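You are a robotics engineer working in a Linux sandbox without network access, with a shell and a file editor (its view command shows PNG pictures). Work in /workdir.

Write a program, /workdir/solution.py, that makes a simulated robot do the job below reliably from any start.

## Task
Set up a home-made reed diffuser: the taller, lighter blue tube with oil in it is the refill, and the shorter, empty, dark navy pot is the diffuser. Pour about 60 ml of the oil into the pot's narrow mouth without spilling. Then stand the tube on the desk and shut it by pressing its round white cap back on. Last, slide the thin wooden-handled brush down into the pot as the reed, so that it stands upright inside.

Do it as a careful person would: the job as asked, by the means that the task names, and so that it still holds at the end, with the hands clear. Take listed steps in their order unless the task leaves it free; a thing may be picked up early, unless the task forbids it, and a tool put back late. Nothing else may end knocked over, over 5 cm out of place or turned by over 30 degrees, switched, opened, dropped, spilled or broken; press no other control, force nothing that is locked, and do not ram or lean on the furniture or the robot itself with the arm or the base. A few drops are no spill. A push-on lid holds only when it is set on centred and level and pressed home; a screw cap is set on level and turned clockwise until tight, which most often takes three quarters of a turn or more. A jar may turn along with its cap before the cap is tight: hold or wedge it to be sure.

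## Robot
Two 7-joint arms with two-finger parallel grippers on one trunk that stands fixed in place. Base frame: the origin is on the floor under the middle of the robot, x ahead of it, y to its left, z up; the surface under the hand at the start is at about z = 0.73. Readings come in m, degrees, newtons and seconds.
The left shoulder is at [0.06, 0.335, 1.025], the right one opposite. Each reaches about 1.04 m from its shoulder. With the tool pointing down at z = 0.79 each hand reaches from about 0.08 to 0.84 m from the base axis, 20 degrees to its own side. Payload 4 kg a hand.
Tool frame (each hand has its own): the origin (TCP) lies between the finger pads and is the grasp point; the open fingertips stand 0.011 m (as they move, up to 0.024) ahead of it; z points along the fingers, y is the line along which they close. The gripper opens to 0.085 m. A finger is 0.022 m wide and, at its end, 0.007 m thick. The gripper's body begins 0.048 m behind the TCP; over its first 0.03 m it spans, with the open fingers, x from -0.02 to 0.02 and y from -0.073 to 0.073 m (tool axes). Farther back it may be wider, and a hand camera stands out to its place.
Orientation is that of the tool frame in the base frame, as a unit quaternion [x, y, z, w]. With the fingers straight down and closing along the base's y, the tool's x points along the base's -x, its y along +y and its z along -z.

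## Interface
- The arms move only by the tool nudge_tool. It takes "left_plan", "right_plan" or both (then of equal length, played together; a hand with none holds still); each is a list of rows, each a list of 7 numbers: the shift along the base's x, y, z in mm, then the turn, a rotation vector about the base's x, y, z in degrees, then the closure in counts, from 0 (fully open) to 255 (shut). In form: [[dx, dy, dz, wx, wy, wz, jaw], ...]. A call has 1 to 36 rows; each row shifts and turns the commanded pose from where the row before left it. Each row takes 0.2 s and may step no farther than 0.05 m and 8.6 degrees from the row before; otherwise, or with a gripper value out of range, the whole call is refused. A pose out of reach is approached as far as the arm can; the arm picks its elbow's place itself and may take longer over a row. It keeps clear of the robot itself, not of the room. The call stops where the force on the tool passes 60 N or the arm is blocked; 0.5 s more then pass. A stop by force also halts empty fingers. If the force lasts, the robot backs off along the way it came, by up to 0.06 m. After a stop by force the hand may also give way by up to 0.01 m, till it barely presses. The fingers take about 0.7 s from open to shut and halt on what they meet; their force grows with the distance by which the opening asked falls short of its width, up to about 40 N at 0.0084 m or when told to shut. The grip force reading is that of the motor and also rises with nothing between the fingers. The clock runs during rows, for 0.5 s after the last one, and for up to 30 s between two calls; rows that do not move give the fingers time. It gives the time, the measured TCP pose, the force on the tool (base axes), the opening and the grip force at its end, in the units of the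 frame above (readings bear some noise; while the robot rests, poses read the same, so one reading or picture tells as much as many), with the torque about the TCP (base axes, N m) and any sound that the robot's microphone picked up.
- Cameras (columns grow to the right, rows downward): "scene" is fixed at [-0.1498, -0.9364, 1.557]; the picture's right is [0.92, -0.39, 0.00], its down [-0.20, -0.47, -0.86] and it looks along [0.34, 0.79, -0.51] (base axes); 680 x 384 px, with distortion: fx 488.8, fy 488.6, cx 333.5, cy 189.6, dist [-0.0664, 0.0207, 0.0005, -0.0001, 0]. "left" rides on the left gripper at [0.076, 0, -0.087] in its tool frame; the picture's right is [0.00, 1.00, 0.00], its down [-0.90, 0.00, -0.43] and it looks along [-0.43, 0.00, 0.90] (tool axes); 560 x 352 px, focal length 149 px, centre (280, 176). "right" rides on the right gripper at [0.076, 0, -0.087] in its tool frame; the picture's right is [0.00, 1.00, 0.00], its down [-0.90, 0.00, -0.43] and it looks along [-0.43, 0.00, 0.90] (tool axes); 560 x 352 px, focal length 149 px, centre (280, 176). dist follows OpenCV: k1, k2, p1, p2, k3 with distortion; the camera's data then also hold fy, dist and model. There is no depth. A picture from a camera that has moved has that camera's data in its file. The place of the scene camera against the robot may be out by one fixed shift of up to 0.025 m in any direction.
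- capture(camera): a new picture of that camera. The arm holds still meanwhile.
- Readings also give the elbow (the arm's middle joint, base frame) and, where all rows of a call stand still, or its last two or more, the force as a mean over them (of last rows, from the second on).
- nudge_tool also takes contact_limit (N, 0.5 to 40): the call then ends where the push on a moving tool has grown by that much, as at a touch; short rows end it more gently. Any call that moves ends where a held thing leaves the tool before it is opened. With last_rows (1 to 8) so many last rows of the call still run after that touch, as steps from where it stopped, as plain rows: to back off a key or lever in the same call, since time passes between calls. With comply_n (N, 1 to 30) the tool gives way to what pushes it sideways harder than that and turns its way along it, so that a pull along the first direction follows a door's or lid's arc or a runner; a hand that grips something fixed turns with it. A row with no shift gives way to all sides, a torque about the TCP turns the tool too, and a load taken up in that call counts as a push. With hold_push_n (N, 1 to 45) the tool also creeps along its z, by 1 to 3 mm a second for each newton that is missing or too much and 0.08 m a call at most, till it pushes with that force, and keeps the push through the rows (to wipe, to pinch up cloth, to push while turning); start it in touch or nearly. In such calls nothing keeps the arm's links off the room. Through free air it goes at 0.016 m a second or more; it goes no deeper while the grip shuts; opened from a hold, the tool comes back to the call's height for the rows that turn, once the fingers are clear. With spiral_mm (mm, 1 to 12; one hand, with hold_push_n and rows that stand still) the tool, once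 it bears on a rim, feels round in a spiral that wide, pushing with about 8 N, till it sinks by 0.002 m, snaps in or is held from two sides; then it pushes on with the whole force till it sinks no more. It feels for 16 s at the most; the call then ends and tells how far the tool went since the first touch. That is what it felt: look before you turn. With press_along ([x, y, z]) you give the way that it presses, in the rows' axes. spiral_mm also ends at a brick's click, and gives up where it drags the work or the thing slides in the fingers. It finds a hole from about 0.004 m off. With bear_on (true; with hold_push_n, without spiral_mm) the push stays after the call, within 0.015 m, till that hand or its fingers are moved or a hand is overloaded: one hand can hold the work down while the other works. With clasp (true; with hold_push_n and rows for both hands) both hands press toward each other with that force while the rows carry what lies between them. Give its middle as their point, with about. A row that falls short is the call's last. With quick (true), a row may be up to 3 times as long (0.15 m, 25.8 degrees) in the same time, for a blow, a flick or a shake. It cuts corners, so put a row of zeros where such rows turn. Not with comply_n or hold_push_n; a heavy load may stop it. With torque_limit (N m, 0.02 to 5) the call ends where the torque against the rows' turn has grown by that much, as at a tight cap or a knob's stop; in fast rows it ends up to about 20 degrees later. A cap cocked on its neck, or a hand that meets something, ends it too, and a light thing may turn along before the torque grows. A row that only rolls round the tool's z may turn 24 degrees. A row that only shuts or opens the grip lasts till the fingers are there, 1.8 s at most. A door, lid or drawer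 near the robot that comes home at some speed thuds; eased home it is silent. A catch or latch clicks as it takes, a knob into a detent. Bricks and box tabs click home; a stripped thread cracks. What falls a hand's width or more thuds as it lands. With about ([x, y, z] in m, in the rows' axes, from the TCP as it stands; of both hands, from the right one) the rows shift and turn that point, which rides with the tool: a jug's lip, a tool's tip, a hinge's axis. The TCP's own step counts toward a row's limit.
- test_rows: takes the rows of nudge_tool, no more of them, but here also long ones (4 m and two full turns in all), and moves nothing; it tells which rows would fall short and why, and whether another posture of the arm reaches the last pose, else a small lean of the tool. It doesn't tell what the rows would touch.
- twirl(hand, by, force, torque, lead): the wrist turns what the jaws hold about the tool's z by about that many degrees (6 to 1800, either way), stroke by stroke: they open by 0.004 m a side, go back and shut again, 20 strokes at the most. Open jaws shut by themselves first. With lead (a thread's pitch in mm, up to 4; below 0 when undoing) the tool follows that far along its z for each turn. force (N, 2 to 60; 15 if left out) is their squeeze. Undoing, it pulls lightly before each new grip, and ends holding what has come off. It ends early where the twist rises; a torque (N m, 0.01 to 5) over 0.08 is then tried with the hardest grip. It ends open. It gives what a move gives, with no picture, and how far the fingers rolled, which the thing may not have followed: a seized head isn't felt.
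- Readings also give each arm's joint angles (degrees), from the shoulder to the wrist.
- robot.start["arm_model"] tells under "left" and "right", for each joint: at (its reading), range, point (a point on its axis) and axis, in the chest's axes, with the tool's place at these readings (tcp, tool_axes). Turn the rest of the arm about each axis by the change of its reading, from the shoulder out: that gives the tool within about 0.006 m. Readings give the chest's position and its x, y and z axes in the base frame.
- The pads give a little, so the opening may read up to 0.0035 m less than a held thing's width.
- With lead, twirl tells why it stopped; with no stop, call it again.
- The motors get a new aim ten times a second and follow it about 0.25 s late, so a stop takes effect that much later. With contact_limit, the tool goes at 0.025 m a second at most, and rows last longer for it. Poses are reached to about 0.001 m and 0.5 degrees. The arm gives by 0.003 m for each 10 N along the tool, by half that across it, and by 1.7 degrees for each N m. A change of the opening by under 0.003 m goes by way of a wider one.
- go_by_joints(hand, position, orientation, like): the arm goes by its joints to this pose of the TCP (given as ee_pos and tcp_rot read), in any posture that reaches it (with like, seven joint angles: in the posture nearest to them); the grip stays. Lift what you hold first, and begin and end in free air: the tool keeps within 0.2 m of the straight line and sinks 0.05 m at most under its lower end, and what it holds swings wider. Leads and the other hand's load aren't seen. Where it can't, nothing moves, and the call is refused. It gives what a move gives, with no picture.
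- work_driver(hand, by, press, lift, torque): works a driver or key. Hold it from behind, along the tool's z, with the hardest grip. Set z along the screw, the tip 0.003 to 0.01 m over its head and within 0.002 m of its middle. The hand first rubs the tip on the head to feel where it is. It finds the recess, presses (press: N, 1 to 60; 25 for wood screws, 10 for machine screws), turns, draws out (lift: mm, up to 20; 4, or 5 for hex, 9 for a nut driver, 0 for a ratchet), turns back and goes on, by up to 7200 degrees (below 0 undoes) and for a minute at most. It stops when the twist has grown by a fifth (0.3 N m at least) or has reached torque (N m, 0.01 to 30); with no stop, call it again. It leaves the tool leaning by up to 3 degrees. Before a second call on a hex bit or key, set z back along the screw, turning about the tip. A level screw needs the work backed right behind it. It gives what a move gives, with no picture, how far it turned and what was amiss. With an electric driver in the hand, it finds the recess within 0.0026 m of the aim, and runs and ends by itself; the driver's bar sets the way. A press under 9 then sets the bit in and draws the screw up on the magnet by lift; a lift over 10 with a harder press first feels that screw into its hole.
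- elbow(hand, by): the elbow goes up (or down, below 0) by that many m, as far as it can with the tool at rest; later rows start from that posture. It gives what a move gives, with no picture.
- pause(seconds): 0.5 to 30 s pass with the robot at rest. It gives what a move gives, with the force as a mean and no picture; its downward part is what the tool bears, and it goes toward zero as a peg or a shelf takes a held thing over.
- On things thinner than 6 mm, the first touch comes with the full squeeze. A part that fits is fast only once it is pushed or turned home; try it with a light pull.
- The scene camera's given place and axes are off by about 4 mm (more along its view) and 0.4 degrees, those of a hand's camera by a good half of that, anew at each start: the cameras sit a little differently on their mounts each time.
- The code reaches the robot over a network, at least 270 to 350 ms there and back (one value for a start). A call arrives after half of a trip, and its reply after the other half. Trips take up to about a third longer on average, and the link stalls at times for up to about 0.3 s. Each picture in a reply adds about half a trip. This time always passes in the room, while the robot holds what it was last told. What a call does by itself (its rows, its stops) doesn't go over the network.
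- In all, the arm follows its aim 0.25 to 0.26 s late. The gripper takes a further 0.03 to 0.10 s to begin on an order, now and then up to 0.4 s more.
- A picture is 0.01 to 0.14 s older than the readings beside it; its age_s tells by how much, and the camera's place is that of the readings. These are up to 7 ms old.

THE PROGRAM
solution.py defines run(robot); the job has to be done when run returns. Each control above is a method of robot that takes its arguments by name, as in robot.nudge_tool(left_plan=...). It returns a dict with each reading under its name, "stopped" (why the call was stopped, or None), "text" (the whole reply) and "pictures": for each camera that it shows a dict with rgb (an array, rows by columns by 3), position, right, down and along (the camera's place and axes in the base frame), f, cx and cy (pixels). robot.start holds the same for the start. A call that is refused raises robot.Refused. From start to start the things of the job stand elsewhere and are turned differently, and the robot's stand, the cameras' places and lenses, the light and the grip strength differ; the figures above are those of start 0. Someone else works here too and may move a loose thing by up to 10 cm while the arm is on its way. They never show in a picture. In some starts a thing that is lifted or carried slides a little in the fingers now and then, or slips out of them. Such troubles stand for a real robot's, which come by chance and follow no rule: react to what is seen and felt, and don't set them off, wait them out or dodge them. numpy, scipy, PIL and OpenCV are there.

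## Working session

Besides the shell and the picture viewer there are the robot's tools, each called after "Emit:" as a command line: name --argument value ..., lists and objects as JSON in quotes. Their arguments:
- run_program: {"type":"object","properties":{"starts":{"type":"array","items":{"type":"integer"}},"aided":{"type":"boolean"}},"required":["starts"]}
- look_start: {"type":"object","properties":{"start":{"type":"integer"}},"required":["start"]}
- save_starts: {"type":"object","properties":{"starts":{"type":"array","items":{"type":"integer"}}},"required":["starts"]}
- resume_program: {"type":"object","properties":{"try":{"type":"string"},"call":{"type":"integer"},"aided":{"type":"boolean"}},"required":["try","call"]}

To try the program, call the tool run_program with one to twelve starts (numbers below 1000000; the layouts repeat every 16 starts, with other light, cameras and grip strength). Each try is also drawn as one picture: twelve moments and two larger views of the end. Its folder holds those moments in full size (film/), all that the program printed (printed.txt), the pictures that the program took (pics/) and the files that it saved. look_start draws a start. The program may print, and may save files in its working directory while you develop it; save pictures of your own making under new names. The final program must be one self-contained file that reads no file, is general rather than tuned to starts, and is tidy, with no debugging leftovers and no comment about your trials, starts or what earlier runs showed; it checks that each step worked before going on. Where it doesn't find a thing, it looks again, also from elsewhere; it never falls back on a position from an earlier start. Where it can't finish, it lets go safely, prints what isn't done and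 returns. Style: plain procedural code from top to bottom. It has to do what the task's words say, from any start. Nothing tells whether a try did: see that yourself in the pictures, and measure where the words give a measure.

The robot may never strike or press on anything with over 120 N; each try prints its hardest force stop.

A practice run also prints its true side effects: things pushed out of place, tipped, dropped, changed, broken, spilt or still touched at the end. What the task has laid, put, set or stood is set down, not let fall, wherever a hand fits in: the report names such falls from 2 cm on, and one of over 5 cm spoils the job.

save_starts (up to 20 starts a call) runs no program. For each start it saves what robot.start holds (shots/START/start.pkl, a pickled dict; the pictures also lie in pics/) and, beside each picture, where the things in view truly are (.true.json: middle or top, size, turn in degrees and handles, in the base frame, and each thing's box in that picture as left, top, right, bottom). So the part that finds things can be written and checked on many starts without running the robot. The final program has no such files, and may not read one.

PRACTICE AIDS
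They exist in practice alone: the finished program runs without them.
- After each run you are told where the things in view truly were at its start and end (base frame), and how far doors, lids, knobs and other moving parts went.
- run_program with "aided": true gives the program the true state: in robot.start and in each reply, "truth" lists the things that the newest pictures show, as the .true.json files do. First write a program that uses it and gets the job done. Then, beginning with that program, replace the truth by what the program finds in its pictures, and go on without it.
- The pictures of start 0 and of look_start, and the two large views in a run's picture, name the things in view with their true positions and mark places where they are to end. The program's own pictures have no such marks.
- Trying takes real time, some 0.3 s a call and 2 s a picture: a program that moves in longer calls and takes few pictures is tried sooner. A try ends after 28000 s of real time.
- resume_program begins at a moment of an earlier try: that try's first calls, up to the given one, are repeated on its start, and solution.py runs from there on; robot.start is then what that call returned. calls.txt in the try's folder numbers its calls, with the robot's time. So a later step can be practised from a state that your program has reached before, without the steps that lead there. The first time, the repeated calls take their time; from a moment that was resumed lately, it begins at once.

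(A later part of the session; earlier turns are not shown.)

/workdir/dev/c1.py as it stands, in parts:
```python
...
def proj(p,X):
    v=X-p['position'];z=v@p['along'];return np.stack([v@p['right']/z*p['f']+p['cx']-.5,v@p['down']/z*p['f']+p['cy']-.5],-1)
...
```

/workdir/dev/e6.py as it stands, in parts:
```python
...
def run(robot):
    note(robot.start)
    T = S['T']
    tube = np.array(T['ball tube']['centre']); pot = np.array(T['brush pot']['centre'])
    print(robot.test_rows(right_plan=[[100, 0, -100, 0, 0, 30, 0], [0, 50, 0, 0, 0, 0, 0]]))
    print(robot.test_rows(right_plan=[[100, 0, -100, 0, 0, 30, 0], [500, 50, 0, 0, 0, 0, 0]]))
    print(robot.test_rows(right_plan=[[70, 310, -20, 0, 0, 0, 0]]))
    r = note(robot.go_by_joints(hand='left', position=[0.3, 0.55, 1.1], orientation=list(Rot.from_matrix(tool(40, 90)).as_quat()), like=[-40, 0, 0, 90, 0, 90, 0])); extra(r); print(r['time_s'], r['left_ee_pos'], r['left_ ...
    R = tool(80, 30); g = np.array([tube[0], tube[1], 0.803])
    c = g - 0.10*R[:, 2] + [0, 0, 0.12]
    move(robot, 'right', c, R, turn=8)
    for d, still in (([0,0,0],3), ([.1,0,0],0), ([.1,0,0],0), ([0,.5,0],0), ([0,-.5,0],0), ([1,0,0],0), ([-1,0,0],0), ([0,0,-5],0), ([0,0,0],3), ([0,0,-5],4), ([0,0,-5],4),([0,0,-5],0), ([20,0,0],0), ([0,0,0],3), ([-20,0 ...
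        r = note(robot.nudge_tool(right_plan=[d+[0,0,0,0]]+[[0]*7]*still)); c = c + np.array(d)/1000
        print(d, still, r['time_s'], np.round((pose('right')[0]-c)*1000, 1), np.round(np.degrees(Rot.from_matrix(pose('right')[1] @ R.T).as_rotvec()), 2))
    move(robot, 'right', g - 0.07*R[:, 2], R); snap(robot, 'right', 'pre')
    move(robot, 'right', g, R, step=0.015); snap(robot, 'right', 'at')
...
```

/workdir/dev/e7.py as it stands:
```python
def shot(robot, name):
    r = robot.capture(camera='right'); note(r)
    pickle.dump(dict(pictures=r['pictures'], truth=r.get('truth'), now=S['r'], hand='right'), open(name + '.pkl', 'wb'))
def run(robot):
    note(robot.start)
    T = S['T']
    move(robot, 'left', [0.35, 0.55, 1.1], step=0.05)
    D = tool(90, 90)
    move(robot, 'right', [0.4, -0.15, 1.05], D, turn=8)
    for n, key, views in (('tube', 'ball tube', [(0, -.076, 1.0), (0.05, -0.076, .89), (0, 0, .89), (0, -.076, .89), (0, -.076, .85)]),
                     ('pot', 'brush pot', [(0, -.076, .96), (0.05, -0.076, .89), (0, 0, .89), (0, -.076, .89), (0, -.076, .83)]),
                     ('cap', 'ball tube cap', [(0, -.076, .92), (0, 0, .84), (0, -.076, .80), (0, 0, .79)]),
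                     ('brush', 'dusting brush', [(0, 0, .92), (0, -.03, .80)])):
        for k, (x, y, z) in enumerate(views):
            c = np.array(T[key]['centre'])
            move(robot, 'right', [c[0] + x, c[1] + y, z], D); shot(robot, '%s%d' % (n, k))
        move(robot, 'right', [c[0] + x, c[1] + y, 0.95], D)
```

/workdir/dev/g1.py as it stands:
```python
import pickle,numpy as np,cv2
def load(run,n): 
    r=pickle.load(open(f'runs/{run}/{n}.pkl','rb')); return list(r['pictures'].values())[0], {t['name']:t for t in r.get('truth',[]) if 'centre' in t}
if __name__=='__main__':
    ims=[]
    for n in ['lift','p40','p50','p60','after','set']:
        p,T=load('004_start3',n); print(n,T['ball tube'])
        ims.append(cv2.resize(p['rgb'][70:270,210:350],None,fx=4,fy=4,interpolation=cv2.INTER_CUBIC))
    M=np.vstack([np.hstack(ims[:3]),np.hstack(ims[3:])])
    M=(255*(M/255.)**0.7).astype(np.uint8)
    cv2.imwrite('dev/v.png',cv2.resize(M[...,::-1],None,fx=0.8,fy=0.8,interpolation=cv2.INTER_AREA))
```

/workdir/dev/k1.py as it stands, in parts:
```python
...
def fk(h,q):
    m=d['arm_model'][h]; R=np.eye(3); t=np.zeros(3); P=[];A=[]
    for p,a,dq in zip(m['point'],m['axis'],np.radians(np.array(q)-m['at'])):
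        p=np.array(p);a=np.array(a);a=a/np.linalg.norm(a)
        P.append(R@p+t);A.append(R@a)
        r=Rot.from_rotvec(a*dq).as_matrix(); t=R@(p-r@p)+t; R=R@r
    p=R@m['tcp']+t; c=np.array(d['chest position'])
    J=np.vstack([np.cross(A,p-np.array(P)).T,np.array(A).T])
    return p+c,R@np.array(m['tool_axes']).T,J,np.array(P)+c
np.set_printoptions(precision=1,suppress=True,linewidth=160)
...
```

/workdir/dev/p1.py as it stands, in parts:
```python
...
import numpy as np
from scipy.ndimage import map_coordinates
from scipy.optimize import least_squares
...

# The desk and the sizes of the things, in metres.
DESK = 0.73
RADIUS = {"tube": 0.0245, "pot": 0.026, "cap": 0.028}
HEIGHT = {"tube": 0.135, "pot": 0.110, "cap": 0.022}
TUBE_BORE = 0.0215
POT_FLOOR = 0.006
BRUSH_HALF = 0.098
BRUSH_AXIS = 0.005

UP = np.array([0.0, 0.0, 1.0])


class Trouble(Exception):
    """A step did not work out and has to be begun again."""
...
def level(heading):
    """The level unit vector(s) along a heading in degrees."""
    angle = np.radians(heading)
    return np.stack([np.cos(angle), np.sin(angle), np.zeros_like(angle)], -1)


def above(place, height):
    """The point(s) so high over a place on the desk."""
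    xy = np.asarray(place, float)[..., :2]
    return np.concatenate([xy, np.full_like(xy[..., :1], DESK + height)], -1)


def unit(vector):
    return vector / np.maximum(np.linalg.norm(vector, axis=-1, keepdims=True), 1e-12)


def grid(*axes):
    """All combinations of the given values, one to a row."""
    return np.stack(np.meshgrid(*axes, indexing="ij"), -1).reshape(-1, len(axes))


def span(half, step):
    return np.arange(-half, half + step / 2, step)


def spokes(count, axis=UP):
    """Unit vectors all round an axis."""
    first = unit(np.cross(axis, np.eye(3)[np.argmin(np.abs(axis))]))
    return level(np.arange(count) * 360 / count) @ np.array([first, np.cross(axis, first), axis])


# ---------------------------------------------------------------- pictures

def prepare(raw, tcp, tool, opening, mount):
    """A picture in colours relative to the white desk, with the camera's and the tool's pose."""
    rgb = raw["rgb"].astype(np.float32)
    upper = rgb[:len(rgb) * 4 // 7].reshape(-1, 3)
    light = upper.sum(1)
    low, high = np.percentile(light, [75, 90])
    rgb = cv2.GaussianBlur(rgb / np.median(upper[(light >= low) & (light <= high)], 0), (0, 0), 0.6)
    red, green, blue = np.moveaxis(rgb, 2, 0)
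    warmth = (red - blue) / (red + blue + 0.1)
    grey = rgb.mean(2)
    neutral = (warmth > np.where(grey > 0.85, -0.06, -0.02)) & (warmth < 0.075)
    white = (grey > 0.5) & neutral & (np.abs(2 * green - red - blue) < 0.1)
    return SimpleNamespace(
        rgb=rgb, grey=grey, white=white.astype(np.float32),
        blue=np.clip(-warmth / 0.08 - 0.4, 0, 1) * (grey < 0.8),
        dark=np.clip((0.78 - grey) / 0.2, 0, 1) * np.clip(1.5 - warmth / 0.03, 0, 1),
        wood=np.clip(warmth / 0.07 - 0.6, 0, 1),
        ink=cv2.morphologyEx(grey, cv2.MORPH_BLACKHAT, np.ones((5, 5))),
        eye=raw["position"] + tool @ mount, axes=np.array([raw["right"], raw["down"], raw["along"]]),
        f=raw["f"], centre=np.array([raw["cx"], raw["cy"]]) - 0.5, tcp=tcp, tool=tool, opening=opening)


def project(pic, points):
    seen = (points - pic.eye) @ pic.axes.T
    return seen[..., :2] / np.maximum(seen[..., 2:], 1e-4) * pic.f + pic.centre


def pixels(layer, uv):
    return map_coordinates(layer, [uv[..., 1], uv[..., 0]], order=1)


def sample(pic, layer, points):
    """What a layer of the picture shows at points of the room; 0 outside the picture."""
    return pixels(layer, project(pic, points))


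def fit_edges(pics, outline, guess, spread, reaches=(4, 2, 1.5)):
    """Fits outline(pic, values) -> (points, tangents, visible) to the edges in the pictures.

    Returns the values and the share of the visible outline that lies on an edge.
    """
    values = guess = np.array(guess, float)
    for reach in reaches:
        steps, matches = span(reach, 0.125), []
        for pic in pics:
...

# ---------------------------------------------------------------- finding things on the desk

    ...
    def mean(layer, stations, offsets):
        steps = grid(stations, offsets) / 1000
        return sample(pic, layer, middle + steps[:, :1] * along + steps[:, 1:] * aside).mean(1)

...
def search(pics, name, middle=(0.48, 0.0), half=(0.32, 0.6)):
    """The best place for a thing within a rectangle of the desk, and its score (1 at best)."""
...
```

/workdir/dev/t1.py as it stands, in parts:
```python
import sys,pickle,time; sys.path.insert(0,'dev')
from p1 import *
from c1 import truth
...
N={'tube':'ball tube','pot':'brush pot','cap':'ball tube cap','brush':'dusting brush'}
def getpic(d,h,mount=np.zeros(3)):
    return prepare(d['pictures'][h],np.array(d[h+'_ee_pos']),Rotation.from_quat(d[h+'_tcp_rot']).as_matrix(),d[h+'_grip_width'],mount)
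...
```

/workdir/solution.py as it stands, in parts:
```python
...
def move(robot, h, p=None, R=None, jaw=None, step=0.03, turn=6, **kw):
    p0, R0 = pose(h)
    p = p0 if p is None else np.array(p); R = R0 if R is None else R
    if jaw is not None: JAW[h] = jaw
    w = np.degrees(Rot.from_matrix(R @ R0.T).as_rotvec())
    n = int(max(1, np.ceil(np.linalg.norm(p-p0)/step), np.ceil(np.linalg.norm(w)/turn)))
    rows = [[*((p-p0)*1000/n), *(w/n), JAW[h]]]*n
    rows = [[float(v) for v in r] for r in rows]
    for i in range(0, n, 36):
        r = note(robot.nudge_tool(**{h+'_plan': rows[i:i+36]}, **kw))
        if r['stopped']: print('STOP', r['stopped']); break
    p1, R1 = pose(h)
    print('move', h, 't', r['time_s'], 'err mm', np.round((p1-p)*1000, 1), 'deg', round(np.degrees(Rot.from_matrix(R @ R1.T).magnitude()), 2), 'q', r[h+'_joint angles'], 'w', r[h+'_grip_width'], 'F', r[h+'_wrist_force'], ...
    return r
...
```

```bash
cd /workdir && head -4 runs/012_start14/printed.txt | cut -c1-200 && python - <<'E'
import pickle
for s in range(32):
    d=pickle.load(open(f'/workdir/shots/{s}/start.pkl','rb'));print(s,d['left_joint angles'],d['right_joint angles'],[round(v,2) for v in d['left_ee_pos']],[round(v,2) for v in d['right_ee_pos']])
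E
cat > dev/g2.py <<'E'
import sys; sys.path.insert(0,'dev')
from g1 import *
from c1 import proj
rows=[]
for run in ('012_start2','012_start7','012_start14'):
  ims=[]
  for n,key,h in (('tube3','ball tube',.865),('tube4','ball tube',.865),('pot3','brush pot',.84),('pot4','brush pot',.84),('cap2','ball tube cap',.752),('cap3','ball tube cap',.752)):
    p,T=load(run,n)
    if key not in T: ims.append(np.zeros((270,270,3),np.uint8));continue
    u=proj(p,np.r_[T[key]['centre'][:2],h])
    ims.append(cv2.resize(cv2.getRectSubPix(p['rgb'],(90,90),tuple(map(float,u))),None,fx=3,fy=3,interpolation=cv2.INTER_CUBIC))
  rows.append(np.hstack(ims))
cv2.imwrite('dev/v.png',np.vstack(rows)[...,::-1])
E
python dev/g2.py
```

```text
move left t 3.8 err mm [ 0.1  2.5 -1.9] deg 0.26 q [-91.6, 38.0, -99.8, 87.6, 37.6, 97.8, 175.4] w 0.0851 F [-0.7, 0.3, -0.1] []
move right t 7.4 err mm [-1.2  1.1  0.7] deg 0.16 q [157.8, -17.6, 117.4, 94.9, 16.0, 77.3, 47.1] w 0.0851 F [-0.6, -0.2, -0.5] []
move right t 9.0 err mm [ 0.5 -2.7 -1.7] deg 0.16 q [158.4, -29.9, 123.9, 90.0, 25.4, 74.0, 51.8] w 0.0851 F [-0.2, -0.4, 0.7] []
move right t 11.2 err mm [2.5 1.  0.9] deg 0.11 q [164.9, -42.6, 131.2, 90.0, 34.7, 63.6, 48.0] w 0.0851 F [0.4, -0.4, 0.8] []
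0 [-3.0, 5.3, -20.4, 78.0, 1.9, 97.0, 162.9] [-4.3, 19.0, -42.6, 81.3, 12.8, 84.6, 142.1] [0.39, 0.24, 1.17] [0.43, -0.15, 1.09]
1 [15.2, 21.3, -23.5, 75.6, 8.4, 84.7, 141.9] [-33.9, 21.2, -75.9, 84.5, 20.6, 90.1, 139.1] [0.45, 0.1, 1.08] [0.41, -0.21, 1.11]
2 [2.7, 13.1, -27.0, 73.6, 5.9, 94.6, 151.4] [-17.2, 15.7, -52.5, 78.4, 12.4, 91.8, 146.1] [0.42, 0.18, 1.15] [0.42, -0.19, 1.13]
3 [7.2, 11.5, -19.2, 74.4, 3.8, 94.7, 154.3] [30.8, 5.9, -3.8, 76.7, 0.4, 97.4, 145.5] [0.42, 0.18, 1.15] [0.35, -0.13, 1.17]
4 [6.0, 17.5, -30.3, 71.0, 8.7, 93.6, 145.4] [123.7, -28.8, 72.1, 85.7, 28.0, 102.3, 132.4] [0.44, 0.14, 1.14] [0.38, -0.26, 1.16]
5 [16.5, 20.6, -21.9, 69.6, 7.6, 91.2, 143.0] [-31.4, 19.6, -70.2, 86.8, 18.4, 86.4, 141.1] [0.45, 0.1, 1.12] [0.41, -0.21, 1.1]
6 [27.7, 11.2, -13.7, 77.7, 2.7, 91.3, 139.0] [-38.7, 27.3, -70.8, 85.1, 25.8, 85.7, 148.0] [0.37, 0.09, 1.14] [0.46, -0.28, 1.07]
7 [16.5, 21.5, -22.6, 73.3, 8.1, 86.8, 141.9] [-31.6, 17.8, -69.0, 83.7, 16.6, 89.7, 143.5] [0.45, 0.09, 1.09] [0.41, -0.21, 1.12]
8 [29.0, 11.2, -12.1, 72.3, 2.4, 96.7, 139.4] [-44.1, 23.3, -88.8, 83.6, 23.4, 95.3, 137.8] [0.37, 0.09, 1.17] [0.39, -0.24, 1.14]
9 [22.0, 36.0, -17.7, 49.7, 10.3, 95.5, 144.5] [118.8, -39.4, 75.8, 93.6, 38.2, 96.1, 137.8] [0.54, 0.06, 1.09] [0.42, -0.34, 1.08]
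10 [36.7, 10.4, -1.8, 75.8, 0.3, 93.7, 141.6] [-13.5, 14.8, -47.3, 77.3, 10.8, 92.4, 147.5] [0.37, 0.09, 1.15] [0.42, -0.19, 1.14]
11 [22.6, 23.4, -17.7, 68.7, 6.9, 88.9, 140.9] [-40.3, 13.4, -71.4, 79.7, 12.8, 95.8, 150.7] [0.45, 0.07, 1.1] [0.39, -0.24, 1.16]
12 [24.4, 37.1, -15.5, 47.4, 9.3, 96.5, 144.2] [67.8, 10.2, 92.9, 82.4, -10.3, 97.9, -156.3] [0.54, 0.04, 1.09] [0.39, -0.38, 1.17]
13 [-100.6, -24.1, -75.7, 88.1, -23.5, 97.5, -157.1] [39.4, 13.4, -1.2, 67.7, 0.3, 98.9, 139.4] [0.37, 0.27, 1.14] [0.37, -0.07, 1.17]
14 [20.8, 35.7, -19.2, 52.4, 11.1, 93.3, 144.0] [109.6, -27.7, 64.5, 90.7, 25.3, 101.0, 137.2] [0.54, 0.06, 1.08] [0.35, -0.29, 1.15]
15 [-0.2, 8.8, -23.0, 83.1, 3.4, 88.7, 157.3] [22.7, 5.9, -12.9, 80.2, 1.3, 94.0, 144.5] [0.41, 0.21, 1.13] [0.35, -0.13, 1.16]
16 [4.1, 6.0, -14.2, 81.0, 1.5, 93.2, 161.9] [2.9, 17.3, -33.6, 71.2, 9.5, 94.2, 145.3] [0.4, 0.23, 1.15] [0.44, -0.15, 1.14]
17 [46.2, 13.3, 7.7, 71.4, -1.8, 95.4, 141.2] [-46.8, 23.3, -90.0, 86.6, 23.4, 93.0, 138.1] [0.37, 0.06, 1.15] [0.39, -0.24, 1.12]
18 [3.9, 14.9, -28.5, 76.0, 7.2, 90.6, 148.5] [-23.7, 18.9, -61.0, 88.5, 16.6, 82.3, 141.7] [0.43, 0.16, 1.13] [0.42, -0.19, 1.08]
19 [12.6, 3.5, -20.6, 81.4, 1.3, 95.1, 146.9] [-1.7, 14.5, -34.1, 75.2, 8.1, 92.7, 148.8] [0.34, 0.15, 1.16] [0.43, -0.17, 1.14]
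20 [3.3, 18.0, -33.3, 77.4, 9.8, 87.5, 144.3] [15.0, 2.3, -16.5, 81.5, 0.7, 96.2, 148.5] [0.44, 0.14, 1.1] [0.34, -0.16, 1.17]
21 [7.2, 19.4, -30.7, 77.3, 9.8, 85.8, 142.9] [-34.8, 15.9, -69.3, 83.4, 14.8, 90.8, 146.5] [0.44, 0.12, 1.09] [0.4, -0.22, 1.13]
22 [30.5, 8.2, -6.8, 77.4, 1.0, 94.4, 142.9] [-29.8, 19.0, -68.7, 84.0, 17.6, 89.0, 141.8] [0.36, 0.11, 1.16] [0.41, -0.2, 1.11]
23 [27.2, 6.2, -8.2, 79.1, 0.9, 94.8, 144.7] [-42.4, 18.6, -81.9, 77.8, 18.6, 98.9, 143.9] [0.35, 0.13, 1.16] [0.39, -0.24, 1.17]
24 [34.1, 7.7, -2.0, 80.0, 0.3, 92.4, 143.9] [-34.6, 15.6, -68.9, 82.4, 14.6, 91.8, 146.8] [0.36, 0.11, 1.15] [0.4, -0.22, 1.13]
25 [42.4, 13.3, 3.0, 67.5, -0.7, 99.2, 140.4] [-43.8, 21.1, -85.1, 83.7, 21.1, 94.0, 140.5] [0.37, 0.07, 1.18] [0.4, -0.23, 1.14]
26 [8.6, 19.0, -29.1, 73.6, 9.1, 89.6, 143.6] [-18.4, 18.3, -57.3, 80.3, 15.3, 89.5, 142.3] [0.44, 0.12, 1.11] [0.42, -0.18, 1.12]
27 [26.6, 25.3, -15.3, 54.5, 6.6, 100.9, 140.7] [117.0, -27.0, 70.6, 89.3, 25.8, 99.3, 135.9] [0.46, 0.05, 1.16] [0.37, -0.27, 1.15]
28 [39.2, 30.0, 0.6, 45.5, -0.3, 104.5, 141.3] [23.5, 13.6, 56.1, 88.3, -11.3, 84.1, -147.0] [0.46, 0.01, 1.16] [0.42, -0.46, 1.09]
29 [5.6, 4.3, -10.1, 84.4, 0.7, 91.4, 164.4] [22.9, 23.8, -17.8, 69.3, 7.1, 87.9, 140.4] [0.39, 0.24, 1.14] [0.46, -0.06, 1.09]
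30 [16.1, 21.6, -22.8, 75.7, 8.2, 84.3, 141.8] [-36.4, 30.4, -75.8, 79.8, 29.4, 91.7, 143.7] [0.45, 0.09, 1.08] [0.47, -0.27, 1.09]
31 [25.9, 5.2, -8.3, 76.9, 0.8, 98.0, 145.9] [-18.5, 17.3, -54.9, 84.0, 14.1, 85.9, 143.8] [0.35, 0.14, 1.18] [0.42, -0.19, 1.1]
```

View /workdir/dev/v.png

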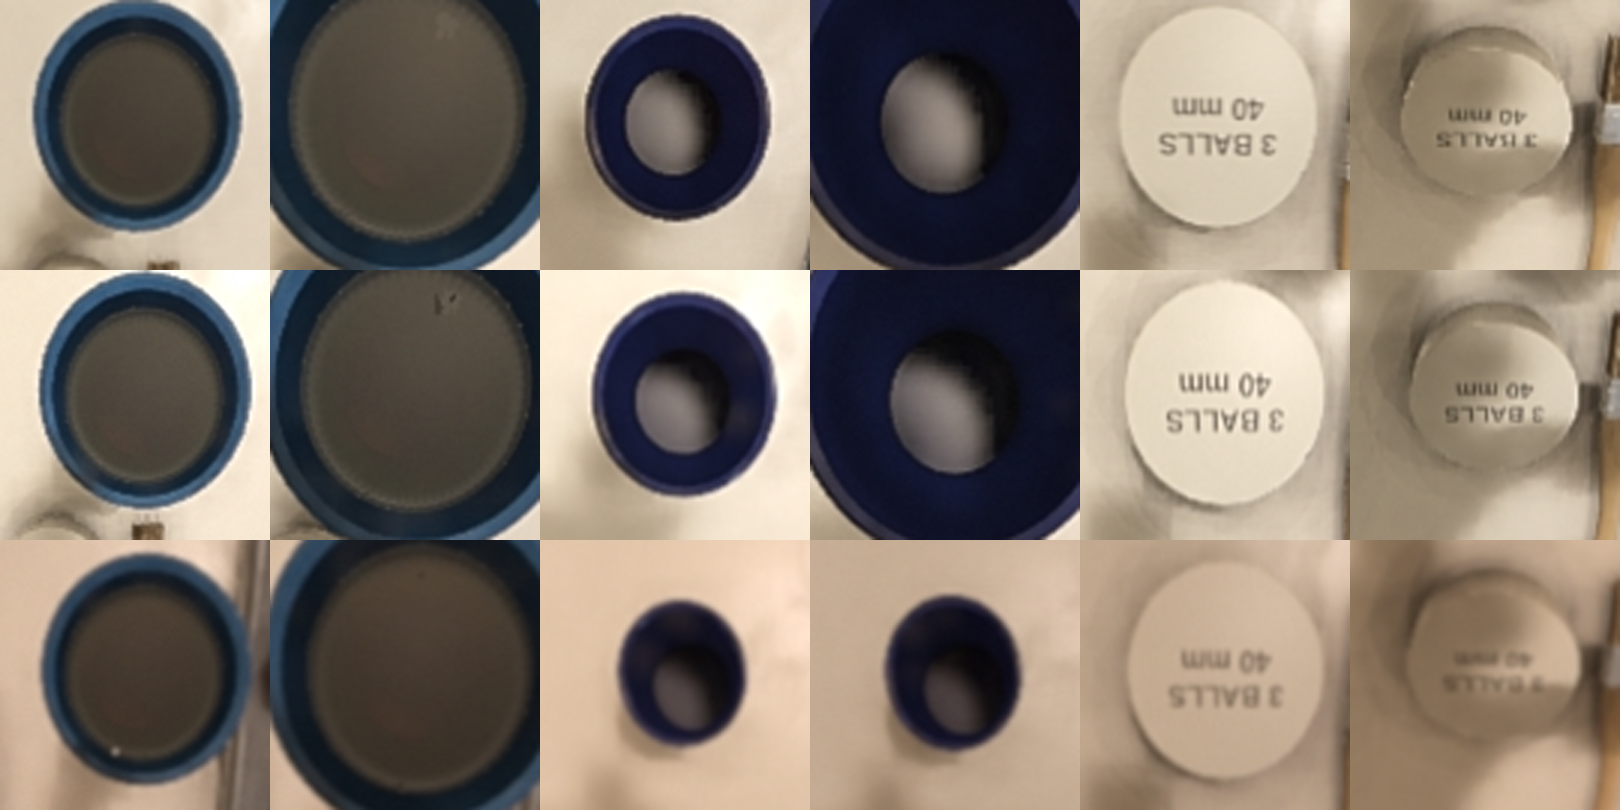

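```bash
cd /workdir && cat > dev/t5.py <<'E'
import sys,glob; sys.path.insert(0,'dev')
from t1 import *
np.set_printoptions(precision=2)
def lp(run,n):
    r=pickle.load(open(f'runs/{run}/{n}.pkl','rb'));d=dict(r['now']);d['pictures']=r['pictures']
    return getpic(d,r['hand']),{t['name']:t for t in r.get('truth') or [] if 'centre' in t}
def circ(r=None):
    S=spokes(60)
    def o(pic,v): return v[:3]+(v[3] if r is None else r)*S,np.cross(UP,S),np.ones(60,bool)
    return o
if __name__=='__main__':
 for run in ('012_start2','012_start7','012_start14'):
  for n,ks in (('tube',[0,3,4]),('pot',[0,3,4]),('cap',[0,2])):
    P=[lp(run,f'{n}{k}')[0] for k in ks];T=lp(run,f'{n}0')[1][N[n]]['centre']
    g=above(search(P[:1],n,np.array(T),(.02,.02))[0],HEIGHT[n]);t=above(T,HEIGHT[n])
    v,s=fit_edges(P,circ(),np.r_[g,RADIUS[n]],.01,(8,4,2,1.5));print(run,n,(v-np.r_[t,0])*1000,round(s,2))
    if n!='cap':
        w,s=fit_edges(P[1:],circ(),v-[0,0,0,.003],np.array([.01,.01,.00001,.01]),(1.5,1.5));print('    inner',(w-np.r_[t,0])*1000,round(s,2))
    for k in range(5 if n!='cap' else 4):
        p=lp(run,f'{n}{k}')[0];w,s=fit_edges([p],circ(RADIUS[n]),g,.01,(8,4,2,1.5));print('      ',k,(w-v[:3])*1000,round(s,2),'search',(search([p],n,np.array(T),(.02,.02))[0]-v[:2])*1000,round(search([p],n,np.array(T),(.02,.02))[1],2))
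E
python dev/t5.py
```

```text
012_start2 tube [ 0.68  1.67 -0.42 23.9 ] 1.0
    inner [ 0.7   1.62 -0.42 20.99] 1.0
       0 [-0.29  0.6  -7.57] 0.98 search [-1.68 -0.67] 0.48
       1 [-0.72  0.16 -2.62] 1.0 search [ 3.32 -0.17] 0.77
       2 [-0.43 -1.45 -3.84] 0.97 search [-0.68  4.33] 0.88
       3 [-0.19  0.03 -2.72] 1.0 search [ 20.32 -25.67] 0.35
       4 [ 0.13  0.01 -1.76] 1.0 search [-2.18  0.33] 0.28
012_start2 pot [ 0.56  1.77 -0.2  25.43] 1.0
    inner [ 0.59  1.72 -0.2  22.58] 0.97
       0 [-0.11  0.03 -5.6 ] 1.0 search [-1.56 -0.27] 0.87
       1 [-0.41  0.07 -2.43] 0.98 search [1.94 0.73] 0.96
       2 [-0.13 -1.01 -3.87] 0.93 search [-0.06  0.73] 0.88
       3 [ 0.17  0.13 -2.83] 1.0 search [-0.56  1.73] 0.73
       4 [ 0.02 -0.02 -1.68] 1.0 search [1.94 1.73] 0.61
012_start2 cap [ 0.68  1.91 -1.17 27.46] 1.0
       0 [ 0.03  0.11 -5.21] 1.0 search [ 1.32 -0.91] 0.99
       1 [-0.15 -0.83 -2.71] 1.0 search [2.32 0.59] 1.0
       2 [-0.01 -0.03 -2.73] 1.0 search [ 0.32 -2.41] 0.97
       3 [-0.1  -0.56 -1.47] 0.92 search [1.32 3.09] 0.76
012_start7 tube [ 2.32  0.61  0.37 23.69] 0.99
    inner [ 2.3   0.64  0.37 20.78] 1.0
       0 [ 0.33 -0.31 -8.04] 0.98 search [-1.32 -0.11] 0.53
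       1 [-0.42 -0.33 -3.44] 1.0 search [ 3.68 -0.11] 0.8
       2 [ 0.46 -1.58 -3.92] 1.0 search [0.18 3.89] 0.89
       3 [-0.05 -0.05 -3.59] 1.0 search [-22.32 -16.61] 0.36
       4 [ 0.17  0.01 -2.47] 0.98 search [-0.32  2.89] 0.31
012_start7 pot [ 2.29  0.53  0.22 25.36] 1.0
    inner [ 2.27  0.56  0.22 22.47] 0.96
       0 [ 0.31 -0.69 -5.37] 1.0 search [-0.29  0.97] 0.91
       1 [-0.38 -0.41 -3.29] 1.0 search [ 2.71 -0.03] 0.97
       2 [ 0.64 -1.   -3.21] 1.0 search [1.21 0.47] 0.86
       3 [ 0.25 -0.22 -3.13] 1.0 search [1.71 1.97] 0.69
       4 [-0.02  0.12 -1.98] 1.0 search [-2.29 -0.53] 0.55
012_start7 cap [ 2.76  0.13 -1.41 27.5 ] 1.0
       0 [ 0.33 -0.37 -4.46] 1.0 search [ 2.24 -1.13] 1.0
       1 [ 0.62 -0.31 -1.32] 1.0 search [2.24 2.37] 1.0
       2 [-0.06  0.09 -2.6 ] 1.0 search [ 0.24 -2.13] 0.99
       3 [ 0.31 -0.58 -1.3 ] 0.87 search [1.74 3.87] 0.89
012_start14 tube [-10.43 -10.19 -17.31  30.07] 0.22
    inner [-10.62  -9.87 -17.31  27.04] 0.16
       0 [ 7.71  3.31 23.78] 0.45 search [-1.57  1.69] 0.45
       1 [-0.91  3.68 14.75] 0.15 search [14.93 10.19] 0.83
       2 [-0.14  4.4  18.49] 0.25 search [12.93 14.19] 0.84
       3 [ 1.69  3.42 23.02] 0.22 search [29.43 35.69] 0.4
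       4 [ 0.24  2.39 19.77] 0.2 search [16.43 12.19] 0.23
012_start14 pot [ 2.52 -0.71 -4.75 25.35] 1.0
    inner [ 2.52 -0.16 -4.75 22.9 ] 0.01
       0 [-0.25  0.25 -5.9 ] 1.0 search [ 0.48 -1.29] 0.93
       1 [-0.41  0.35 -5.51] 1.0 search [-0.52 -0.79] 0.96
       2 [-0.32  0.27 -5.77] 1.0 search [-0.52 -1.29] 0.96
       3 [-0.39  0.36 -5.35] 1.0 search [ 0.48 -1.29] 0.95
       4 [-0.13  0.37 -4.11] 1.0 search [ 1.48 -1.29] 0.94
012_start14 cap [ 2.92 -1.13 -3.   27.35] 0.97
       0 [-0.32  0.42 -6.48] 1.0 search [ 0.08 -0.37] 1.0
       1 [-0.34 -0.49 -3.51] 1.0 search [1.08 2.13] 1.0
       2 [ 0.11 -0.07 -3.32] 0.98 search [ 0.08 -2.37] 0.95
       3 [-0.17 -0.75 -2.24] 0.73 search [3.08 3.13] 0.61
```

```bash
cd /workdir
cat > dev/g3.py <<'E'
import sys; sys.path.insert(0,'dev')
from t5 import *
out=[]
for run in ('012_start2','012_start7','012_start14'):
    for k in (0,1):
        p,T=lp(run,f'brush{k}');t=np.array(T['dusting brush']['centre']);b,sc=search([p],'brush',t,(.02,.02));print((b[:2]-t[:2])*1000,b[2],sc)
        g=grid(span(.02,.00015),span(.11,.00015));X=above(b,.005)+g[:,1:]*level(b[2])+g[:,:1]*level(b[2]-90)
        im=np.stack([sample(p,p.rgb[...,c],X) for c in (2,1,0)],-1).reshape(len(span(.02,.00015)),-1,3)
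        im=np.ascontiguousarray(np.clip(im*220,0,255).astype(np.uint8))
        for s in range(-100,101,10): x=int((s+110)/.15);cv2.line(im,(x,0),(x,12),(0,0,255));cv2.putText(im,str(s),(x,25),0,.4,(0,0,255))
        if k or run[-1]=='2': out.append(im)
cv2.imwrite('dev/v.png',np.vstack(out))
E
python dev/g3.py
```

```text
[0.  3.5] 90.375 0.96042544
[1. 4.] 90.75 0.86173326
[3. 1.] 90.375 0.96126425
[3.  0.5] 90.75 0.8994423
[2.5 2. ] 90.0 0.96066755
[2.  2.5] 89.625 0.8891714
```

View /workdir/dev/v.png

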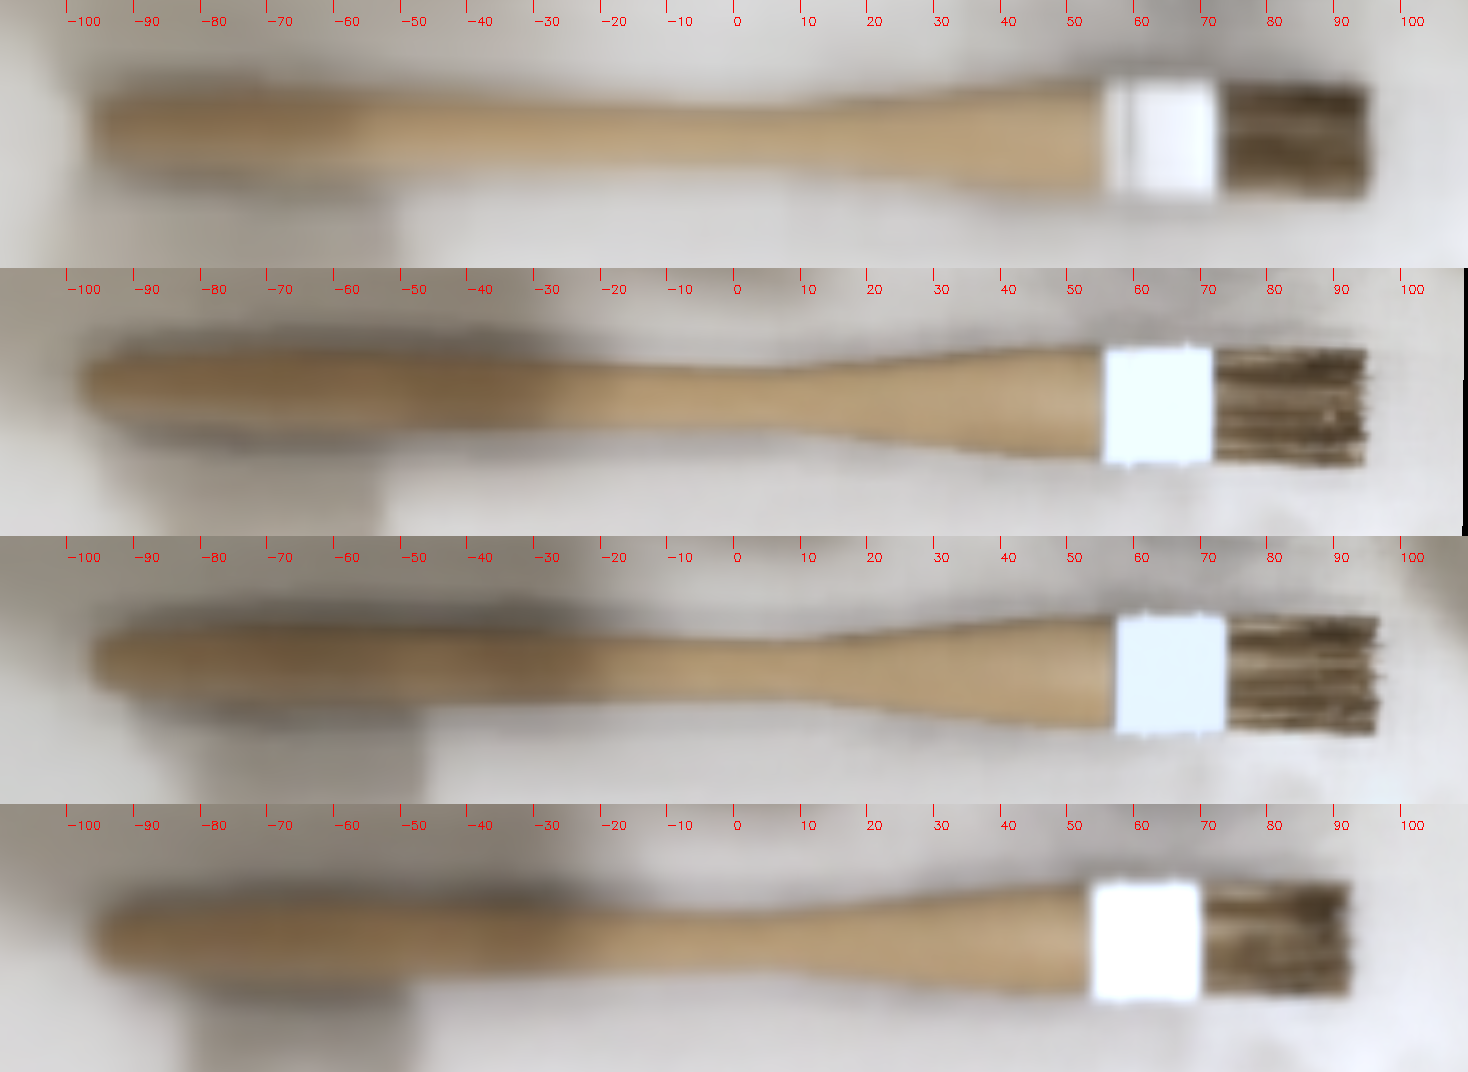

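```bash
cd /workdir && cp dev/p1.py dev/p1_old.py && sed -i 's/from p1 import/from p1_old import/' dev/t1.py && python - <<'E'
import re
s=open('dev/p1.py').read()
a=s.index('# The desk and the sizes'); b=s.index('UP = np.array')
s=s[:a]+'''# The desk and the sizes of the things, in metres.
DESK = 0.73
RADIUS = {"tube": 0.0239, "pot": 0.0254, "cap": 0.0275}
HEIGHT = {"tube": 0.135, "pot": 0.110, "cap": 0.022}
BORE = {"tube": 0.021, "pot": 0.0225}
FLOOR = 0.006
BRUSH_HALF = 0.098
BRUSH_AXIS = 0.005

'''+s[b:]
a=s.index('def spokes'); b=s.index('# ---------------------------------------------------------------- pictures')
s=s[:a]+'''def spokes(count):
    """Level unit vectors all round."""
    return level(np.arange(count) * 360 / count)


def tool_axes(poses):
    """The tool's axes, as columns, at each pose."""
    ahead, pitch = level(poses[..., 3]), np.radians(poses[..., 4:])
    x, z = ahead * np.sin(pitch) + UP * np.cos(pitch), ahead * np.cos(pitch) - UP * np.sin(pitch)
    return np.stack([x, np.cross(z, x), z], -1)


def pose_for(point, heading, pitch, offset=(0, 0, 0)):
    """The pose at which what lies at offset from the TCP (tool axes) comes to the point."""
    pose = np.r_[point, heading, pitch]
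    return shifted(pose, -tool_axes(pose) @ offset)


def shifted(pose, shift):
    return np.r_[pose[:3] + shift, pose[3:]]


def at_height(pose, height):
    return np.r_[above(pose, height), pose[3:]]


def along_path(path, marks, stations):
    """The poses at the stations on a path whose own poses lie at the marks."""
    return np.stack([np.interp(stations, marks, column) for column in np.transpose(path)], -1)


'''+s[b:]
s=s.replace('def prepare(raw, tcp, tool, opening, mount):','def prepare(raw, tcp, tool):').replace('eye=raw["position"] + tool @ mount,','eye=np.array(raw["position"]),').replace(', tool=tool, opening=opening)',', tool=tool)')
a=s.index('def fit_edges'); b=s.index('# ---------------------------------------------------------------- finding things')
s=s[:a]+'''# ---------------------------------------------------------------- measuring by outlines

def arc(radius, half=176):
    """Points and tangents of a level circle, within half degrees of straight ahead."""
    rays = level(np.linspace(-half, half, 44))
    return np.array([radius * rays, np.cross(UP, rays)])


def outline_of(name):
    """Points and tangents of a thing's edges: the rim or top as it stands, the brush as it lies, bristles ahead."""
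    if name == "tube":
        return np.concatenate([arc(RADIUS[name]), arc(BORE[name])], 1)
    if name != "brush":
        return arc(RADIUS[name])
    sides = [(x, side * np.interp(x, [-50, 5, 45, 57], [6, 4.8, 8.2, 8.7]), 3)
             for x, side in grid(np.r_[-40:15:8, 58:94:4], [-1, 1])]
    ends = grid([56.5, 73, 96], span(6, 3), [3])
    return np.array([np.vstack([sides, ends]) / 1000, [(1, 0, 0)] * len(sides) + [(0, 1, 0)] * len(ends)])


def edges_near(pic, uv, normals, reach):
    """The strongest edge within reach (pixels) along each normal, and how distinct it is (0 to 1)."""
    steps = span(reach, 0.125)
    line, half = uv[:, None] + normals[:, None] * steps[:, None], 0.75 * normals[:, None]
    contrast = np.linalg.norm([pixels(pic.rgb[..., c], line + half) - pixels(pic.rgb[..., c], line - half)
                               for c in range(3)], axis=0)
    peaks, middle = np.zeros_like(contrast), contrast[:, 1:-1]
    peaks[:, 1:-1] = middle * ((middle >= contrast[:, :-2]) & (middle >= contrast[:, 2:]))
    near = np.abs(steps - steps[peaks.argmax(1), None]) <= 1
    top = np.maximum(contrast - 0.85 * peaks.max(1, keepdims=True), 0) * near + 1e-9
    return uv + normals * (top @ steps / top.sum(1))[:, None], np.clip(peaks.max(1) / 0.08, 0, 1)


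def fit_outline(pic, outline, origin, axes, leeway):
    """Fits an outline that is expected at origin, in the given axes, to the edges in the picture.

    It may shift along the three axes and tip about the second (degrees) by about leeway. Returns
    these four values and the share of the outline that then lies on an edge.
    """
    def drawn(values, points=outline[0]):
        turn = Rotation.from_rotvec(values[..., 3:] * [0, 1, 0], degrees=True).as_matrix()
        return project(pic, origin + (values[..., None, :3] + points @ np.swapaxes(turn, -1, -2)) @ axes.T)

    def misses(values, edges, normals):
        return ((drawn(values) - edges) * normals).sum(1)

    def refined(values):
        for reach in (3, 2, 1.5):
            uv = drawn(values)
            normals = unit(drawn(values, outline[0] + 1e-4 * outline[1]) - uv)[:, ::-1] * [1, -1]
            edges, weights = edges_near(pic, uv, normals, reach)
            values = least_squares(lambda v: np.r_[misses(v, edges, normals) * weights, 0.5 * v / leeway],
                                   values, x_scale=leeway, loss="cauchy", f_scale=reach / 4).x
        return values, np.mean(np.minimum(weights / 0.4, 1) / (1 + misses(values, edges, normals) ** 4))

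    leeway = np.maximum(leeway, 1e-6)
    slopes = np.linalg.norm(np.gradient(pic.rgb, axis=(0, 1)), axis=(0, 3))
    edginess = cv2.GaussianBlur(np.tanh(slopes / 0.06), (0, 0), 1.0)
    counts = np.minimum(np.round(leeway / [0.0015, 0.0015, 0.002, 4]), 30).astype(int)
    trials = grid(*(np.arange(-n, n + 1) * half / max(n, 1) for n, half in zip(counts, leeway)))
    marks = np.concatenate([pixels(edginess, drawn(part)).mean(1) for part in np.array_split(trials, 8)])
    return max((refined(values) for values in [np.zeros(4), *trials[np.argsort(-marks)[:3]]]), key=lambda fit: fit[1])


def level_axes(pic):
    """Ahead, left and up, as the hand that took the picture is headed."""
    ahead = unit(np.cross(UP, pic.tool[:, 1]))
    return np.column_stack([ahead, np.cross(UP, ahead), UP])


def measure_top(pic, name, guess):
    """The middle of the rim or top of a thing that stands on the desk, near the guess."""
    axes = level_axes(pic)
    values, support = fit_outline(pic, outline_of(name), guess, axes, (0.009, 0.009, 0.006, 0))
    if support < 0.5 or np.abs(values).max() > 0.012:
        raise Trouble(f"the {name} is not where it was")
    return guess + axes @ values[:3]


def measure_oil(pic, name, rim, axes):
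    """How many ml an upright vessel holds, by where the oil meets its far wall; None if that is not clear."""
    middle = (HEIGHT[name] - FLOOR) / 2
    values, support = fit_outline(pic, arc(BORE[name], 70), rim - (middle + 0.005) * axes[:, 2], axes,
                                  (0, 0, middle - 0.005, 0))
    return 1e6 * np.pi * BORE[name] ** 2 * (middle - 0.005 + values[2]) if support > 0.6 else None


'''+s[b:]
s=s.replace('from scipy.ndimage import map_coordinates','from scipy.ndimage import distance_transform_edt, map_coordinates')
open('dev/p1.py','w').write(s)
E
cat > dev/p2.py <<'E'


# ---------------------------------------------------------------- moving the hand at work

def order(job, control, **arguments):
    """Calls one of the robot's controls and keeps its readings. Tells whether the call was stopped."""
    try:
        job.now = getattr(job.robot, control)(**arguments)
    except job.robot.Refused as refusal:
        raise Trouble(f"the robot refused a move ({refusal})") from None
    job.heard += str(job.now.get("heard", ""))
    return job.now["stopped"]


def reading(job, name):
    return np.array(job.now[f"{job.hand}_{name}"])


def tool_now(job):
    return Rotation.from_quat(reading(job, "tcp_rot")).as_matrix()


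def pose_now(job):
    _, y, z = tool_now(job).T
    ahead = np.cross(UP, y)
    return np.r_[reading(job, "ee_pos"), np.degrees([np.arctan2(ahead[1], ahead[0]), np.arctan2(-z[2], z @ ahead)])]


def look(job):
    raw = job.robot.capture(camera=job.hand)["pictures"][job.hand]
    return prepare(raw, reading(job, "ee_pos"), tool_now(job))


def plan_through(job, poses):
    """The argument of nudge_tool that leads through the poses, a row for each."""
    shifts = np.diff([reading(job, "ee_pos"), *poses[:, :3]], axis=0) * 1000
    tools = Rotation.from_matrix([tool_now(job), *tool_axes(poses)])
    turns = (tools[1:] * tools[:-1].inv()).as_rotvec(degrees=True)
    return {f"{job.hand}_plan": [[*row, job.jaw[job.hand]] for row in np.c_[shifts, turns].tolist()]}


def glide(job, path, speed, turning, **limits):
    """Eases through the poses at about speed (m/s) and turning (degrees/s). Tells whether it was stopped."""
    path = np.array([pose_now(job), *path])
    path[:, 3] = np.unwrap(path[:, 3], period=360)
    legs = np.diff(path, axis=0)
    seconds = np.maximum(np.linalg.norm(legs[:, :3], axis=1) / speed, np.linalg.norm(legs[:, 3:], axis=1) / turning)
    marks = np.r_[0, np.cumsum(seconds + 1e-6)]
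    calls = int(np.ceil(marks[-1] / 6.8))
    share = np.linspace(0, 1, int(np.ceil(marks[-1] / calls / 0.2)) + 2)[1:]
    for call in range(calls):
        stations = (call + share ** 2 * (3 - 2 * share)) * marks[-1] / calls
        if order(job, "nudge_tool", **plan_through(job, along_path(path, marks, stations)), **limits):
            return True
    if np.linalg.norm(reading(job, "ee_pos") - path[-1, :3]) > 0.008:
        raise Trouble("the arm fell short of its aim")
    return False


def move(job, *path, speed=0.12, turning=25):
    if glide(job, path, speed, turning):
        raise Trouble(f"a move was stopped ({job.now['stopped']})")


def feel(job, *path, speed=0.02):
    """Moves gently until something is touched. Tells whether it was."""
    return glide(job, path, speed, 12, contact_limit=3.5)


def creep(job, *path, speed=0.02):
    if feel(job, *path, speed=speed):
        raise Trouble("the hand met something on its way")


def settle(job, pose, within=0.001):
    """Corrects what the last move has missed of the pose."""
    for _ in range(5):
        if np.linalg.norm(reading(job, "ee_pos") - pose[:3]) > within:
            move(job, pose, speed=0.02)


def set_jaw(job, opening):
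    job.jaw[job.hand] = round(255 * (1 - opening / OPEN))
    order(job, "nudge_tool", **{f"{job.hand}_plan": [[0] * 6 + [job.jaw[job.hand]]] * 3})


def swing_to(job, pose, angles=(0, 20, 0, 80, 0, 80, 0)):
    """Goes by the joints to a pose high over the desk, in the posture nearest to the angles."""
    pose = np.array(pose, float)
    if order(job, "go_by_joints", hand=job.hand, position=pose[:3].tolist(), like=[float(a) for a in angles],
             orientation=Rotation.from_matrix(tool_axes(pose)).as_quat().tolist()):
        raise Trouble(f"a move was stopped ({job.now['stopped']})")


# ---------------------------------------------------------------- looking over the desk

def survey(job, *needed):
    """Finds the things with both hand cameras, from further viewpoints if need be, and maps the clutter."""
    job.views, found = [], set()
    for x, y, heading in VIEWPOINTS:
        for job.hand in sorted(SIDE, key=lambda hand: SIDE[hand] * job.now[f"{hand}_ee_pos"][1]):
            swing_to(job, (x, SIDE[job.hand] * y, DESK + HIGH, SIDE[job.hand] * heading, 90))
            job.views.append(look(job))
        for name in job.loose:
            place, score = search(job.views, name)
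            if score > 0.5:
                job.places[name] = place
                found.add(name)
        if found.issuperset(needed):
            job.clutter = clutter_distances(job)
            return
    raise Trouble(f"the {' and the '.join(sorted(set(needed) - found))} could not be found")


def look_again(job, name):
    """Finds a thing anew from close by, as someone may have moved it. Returns the picture."""
    pic = look(job)
    place, score = search([pic], name, job.places[name], (0.04, 0.04))
    if score < 0.45 or np.linalg.norm(place[:2] - job.places[name][:2]) > 0.015:
        raise Trouble(f"the {name} is not where it was")
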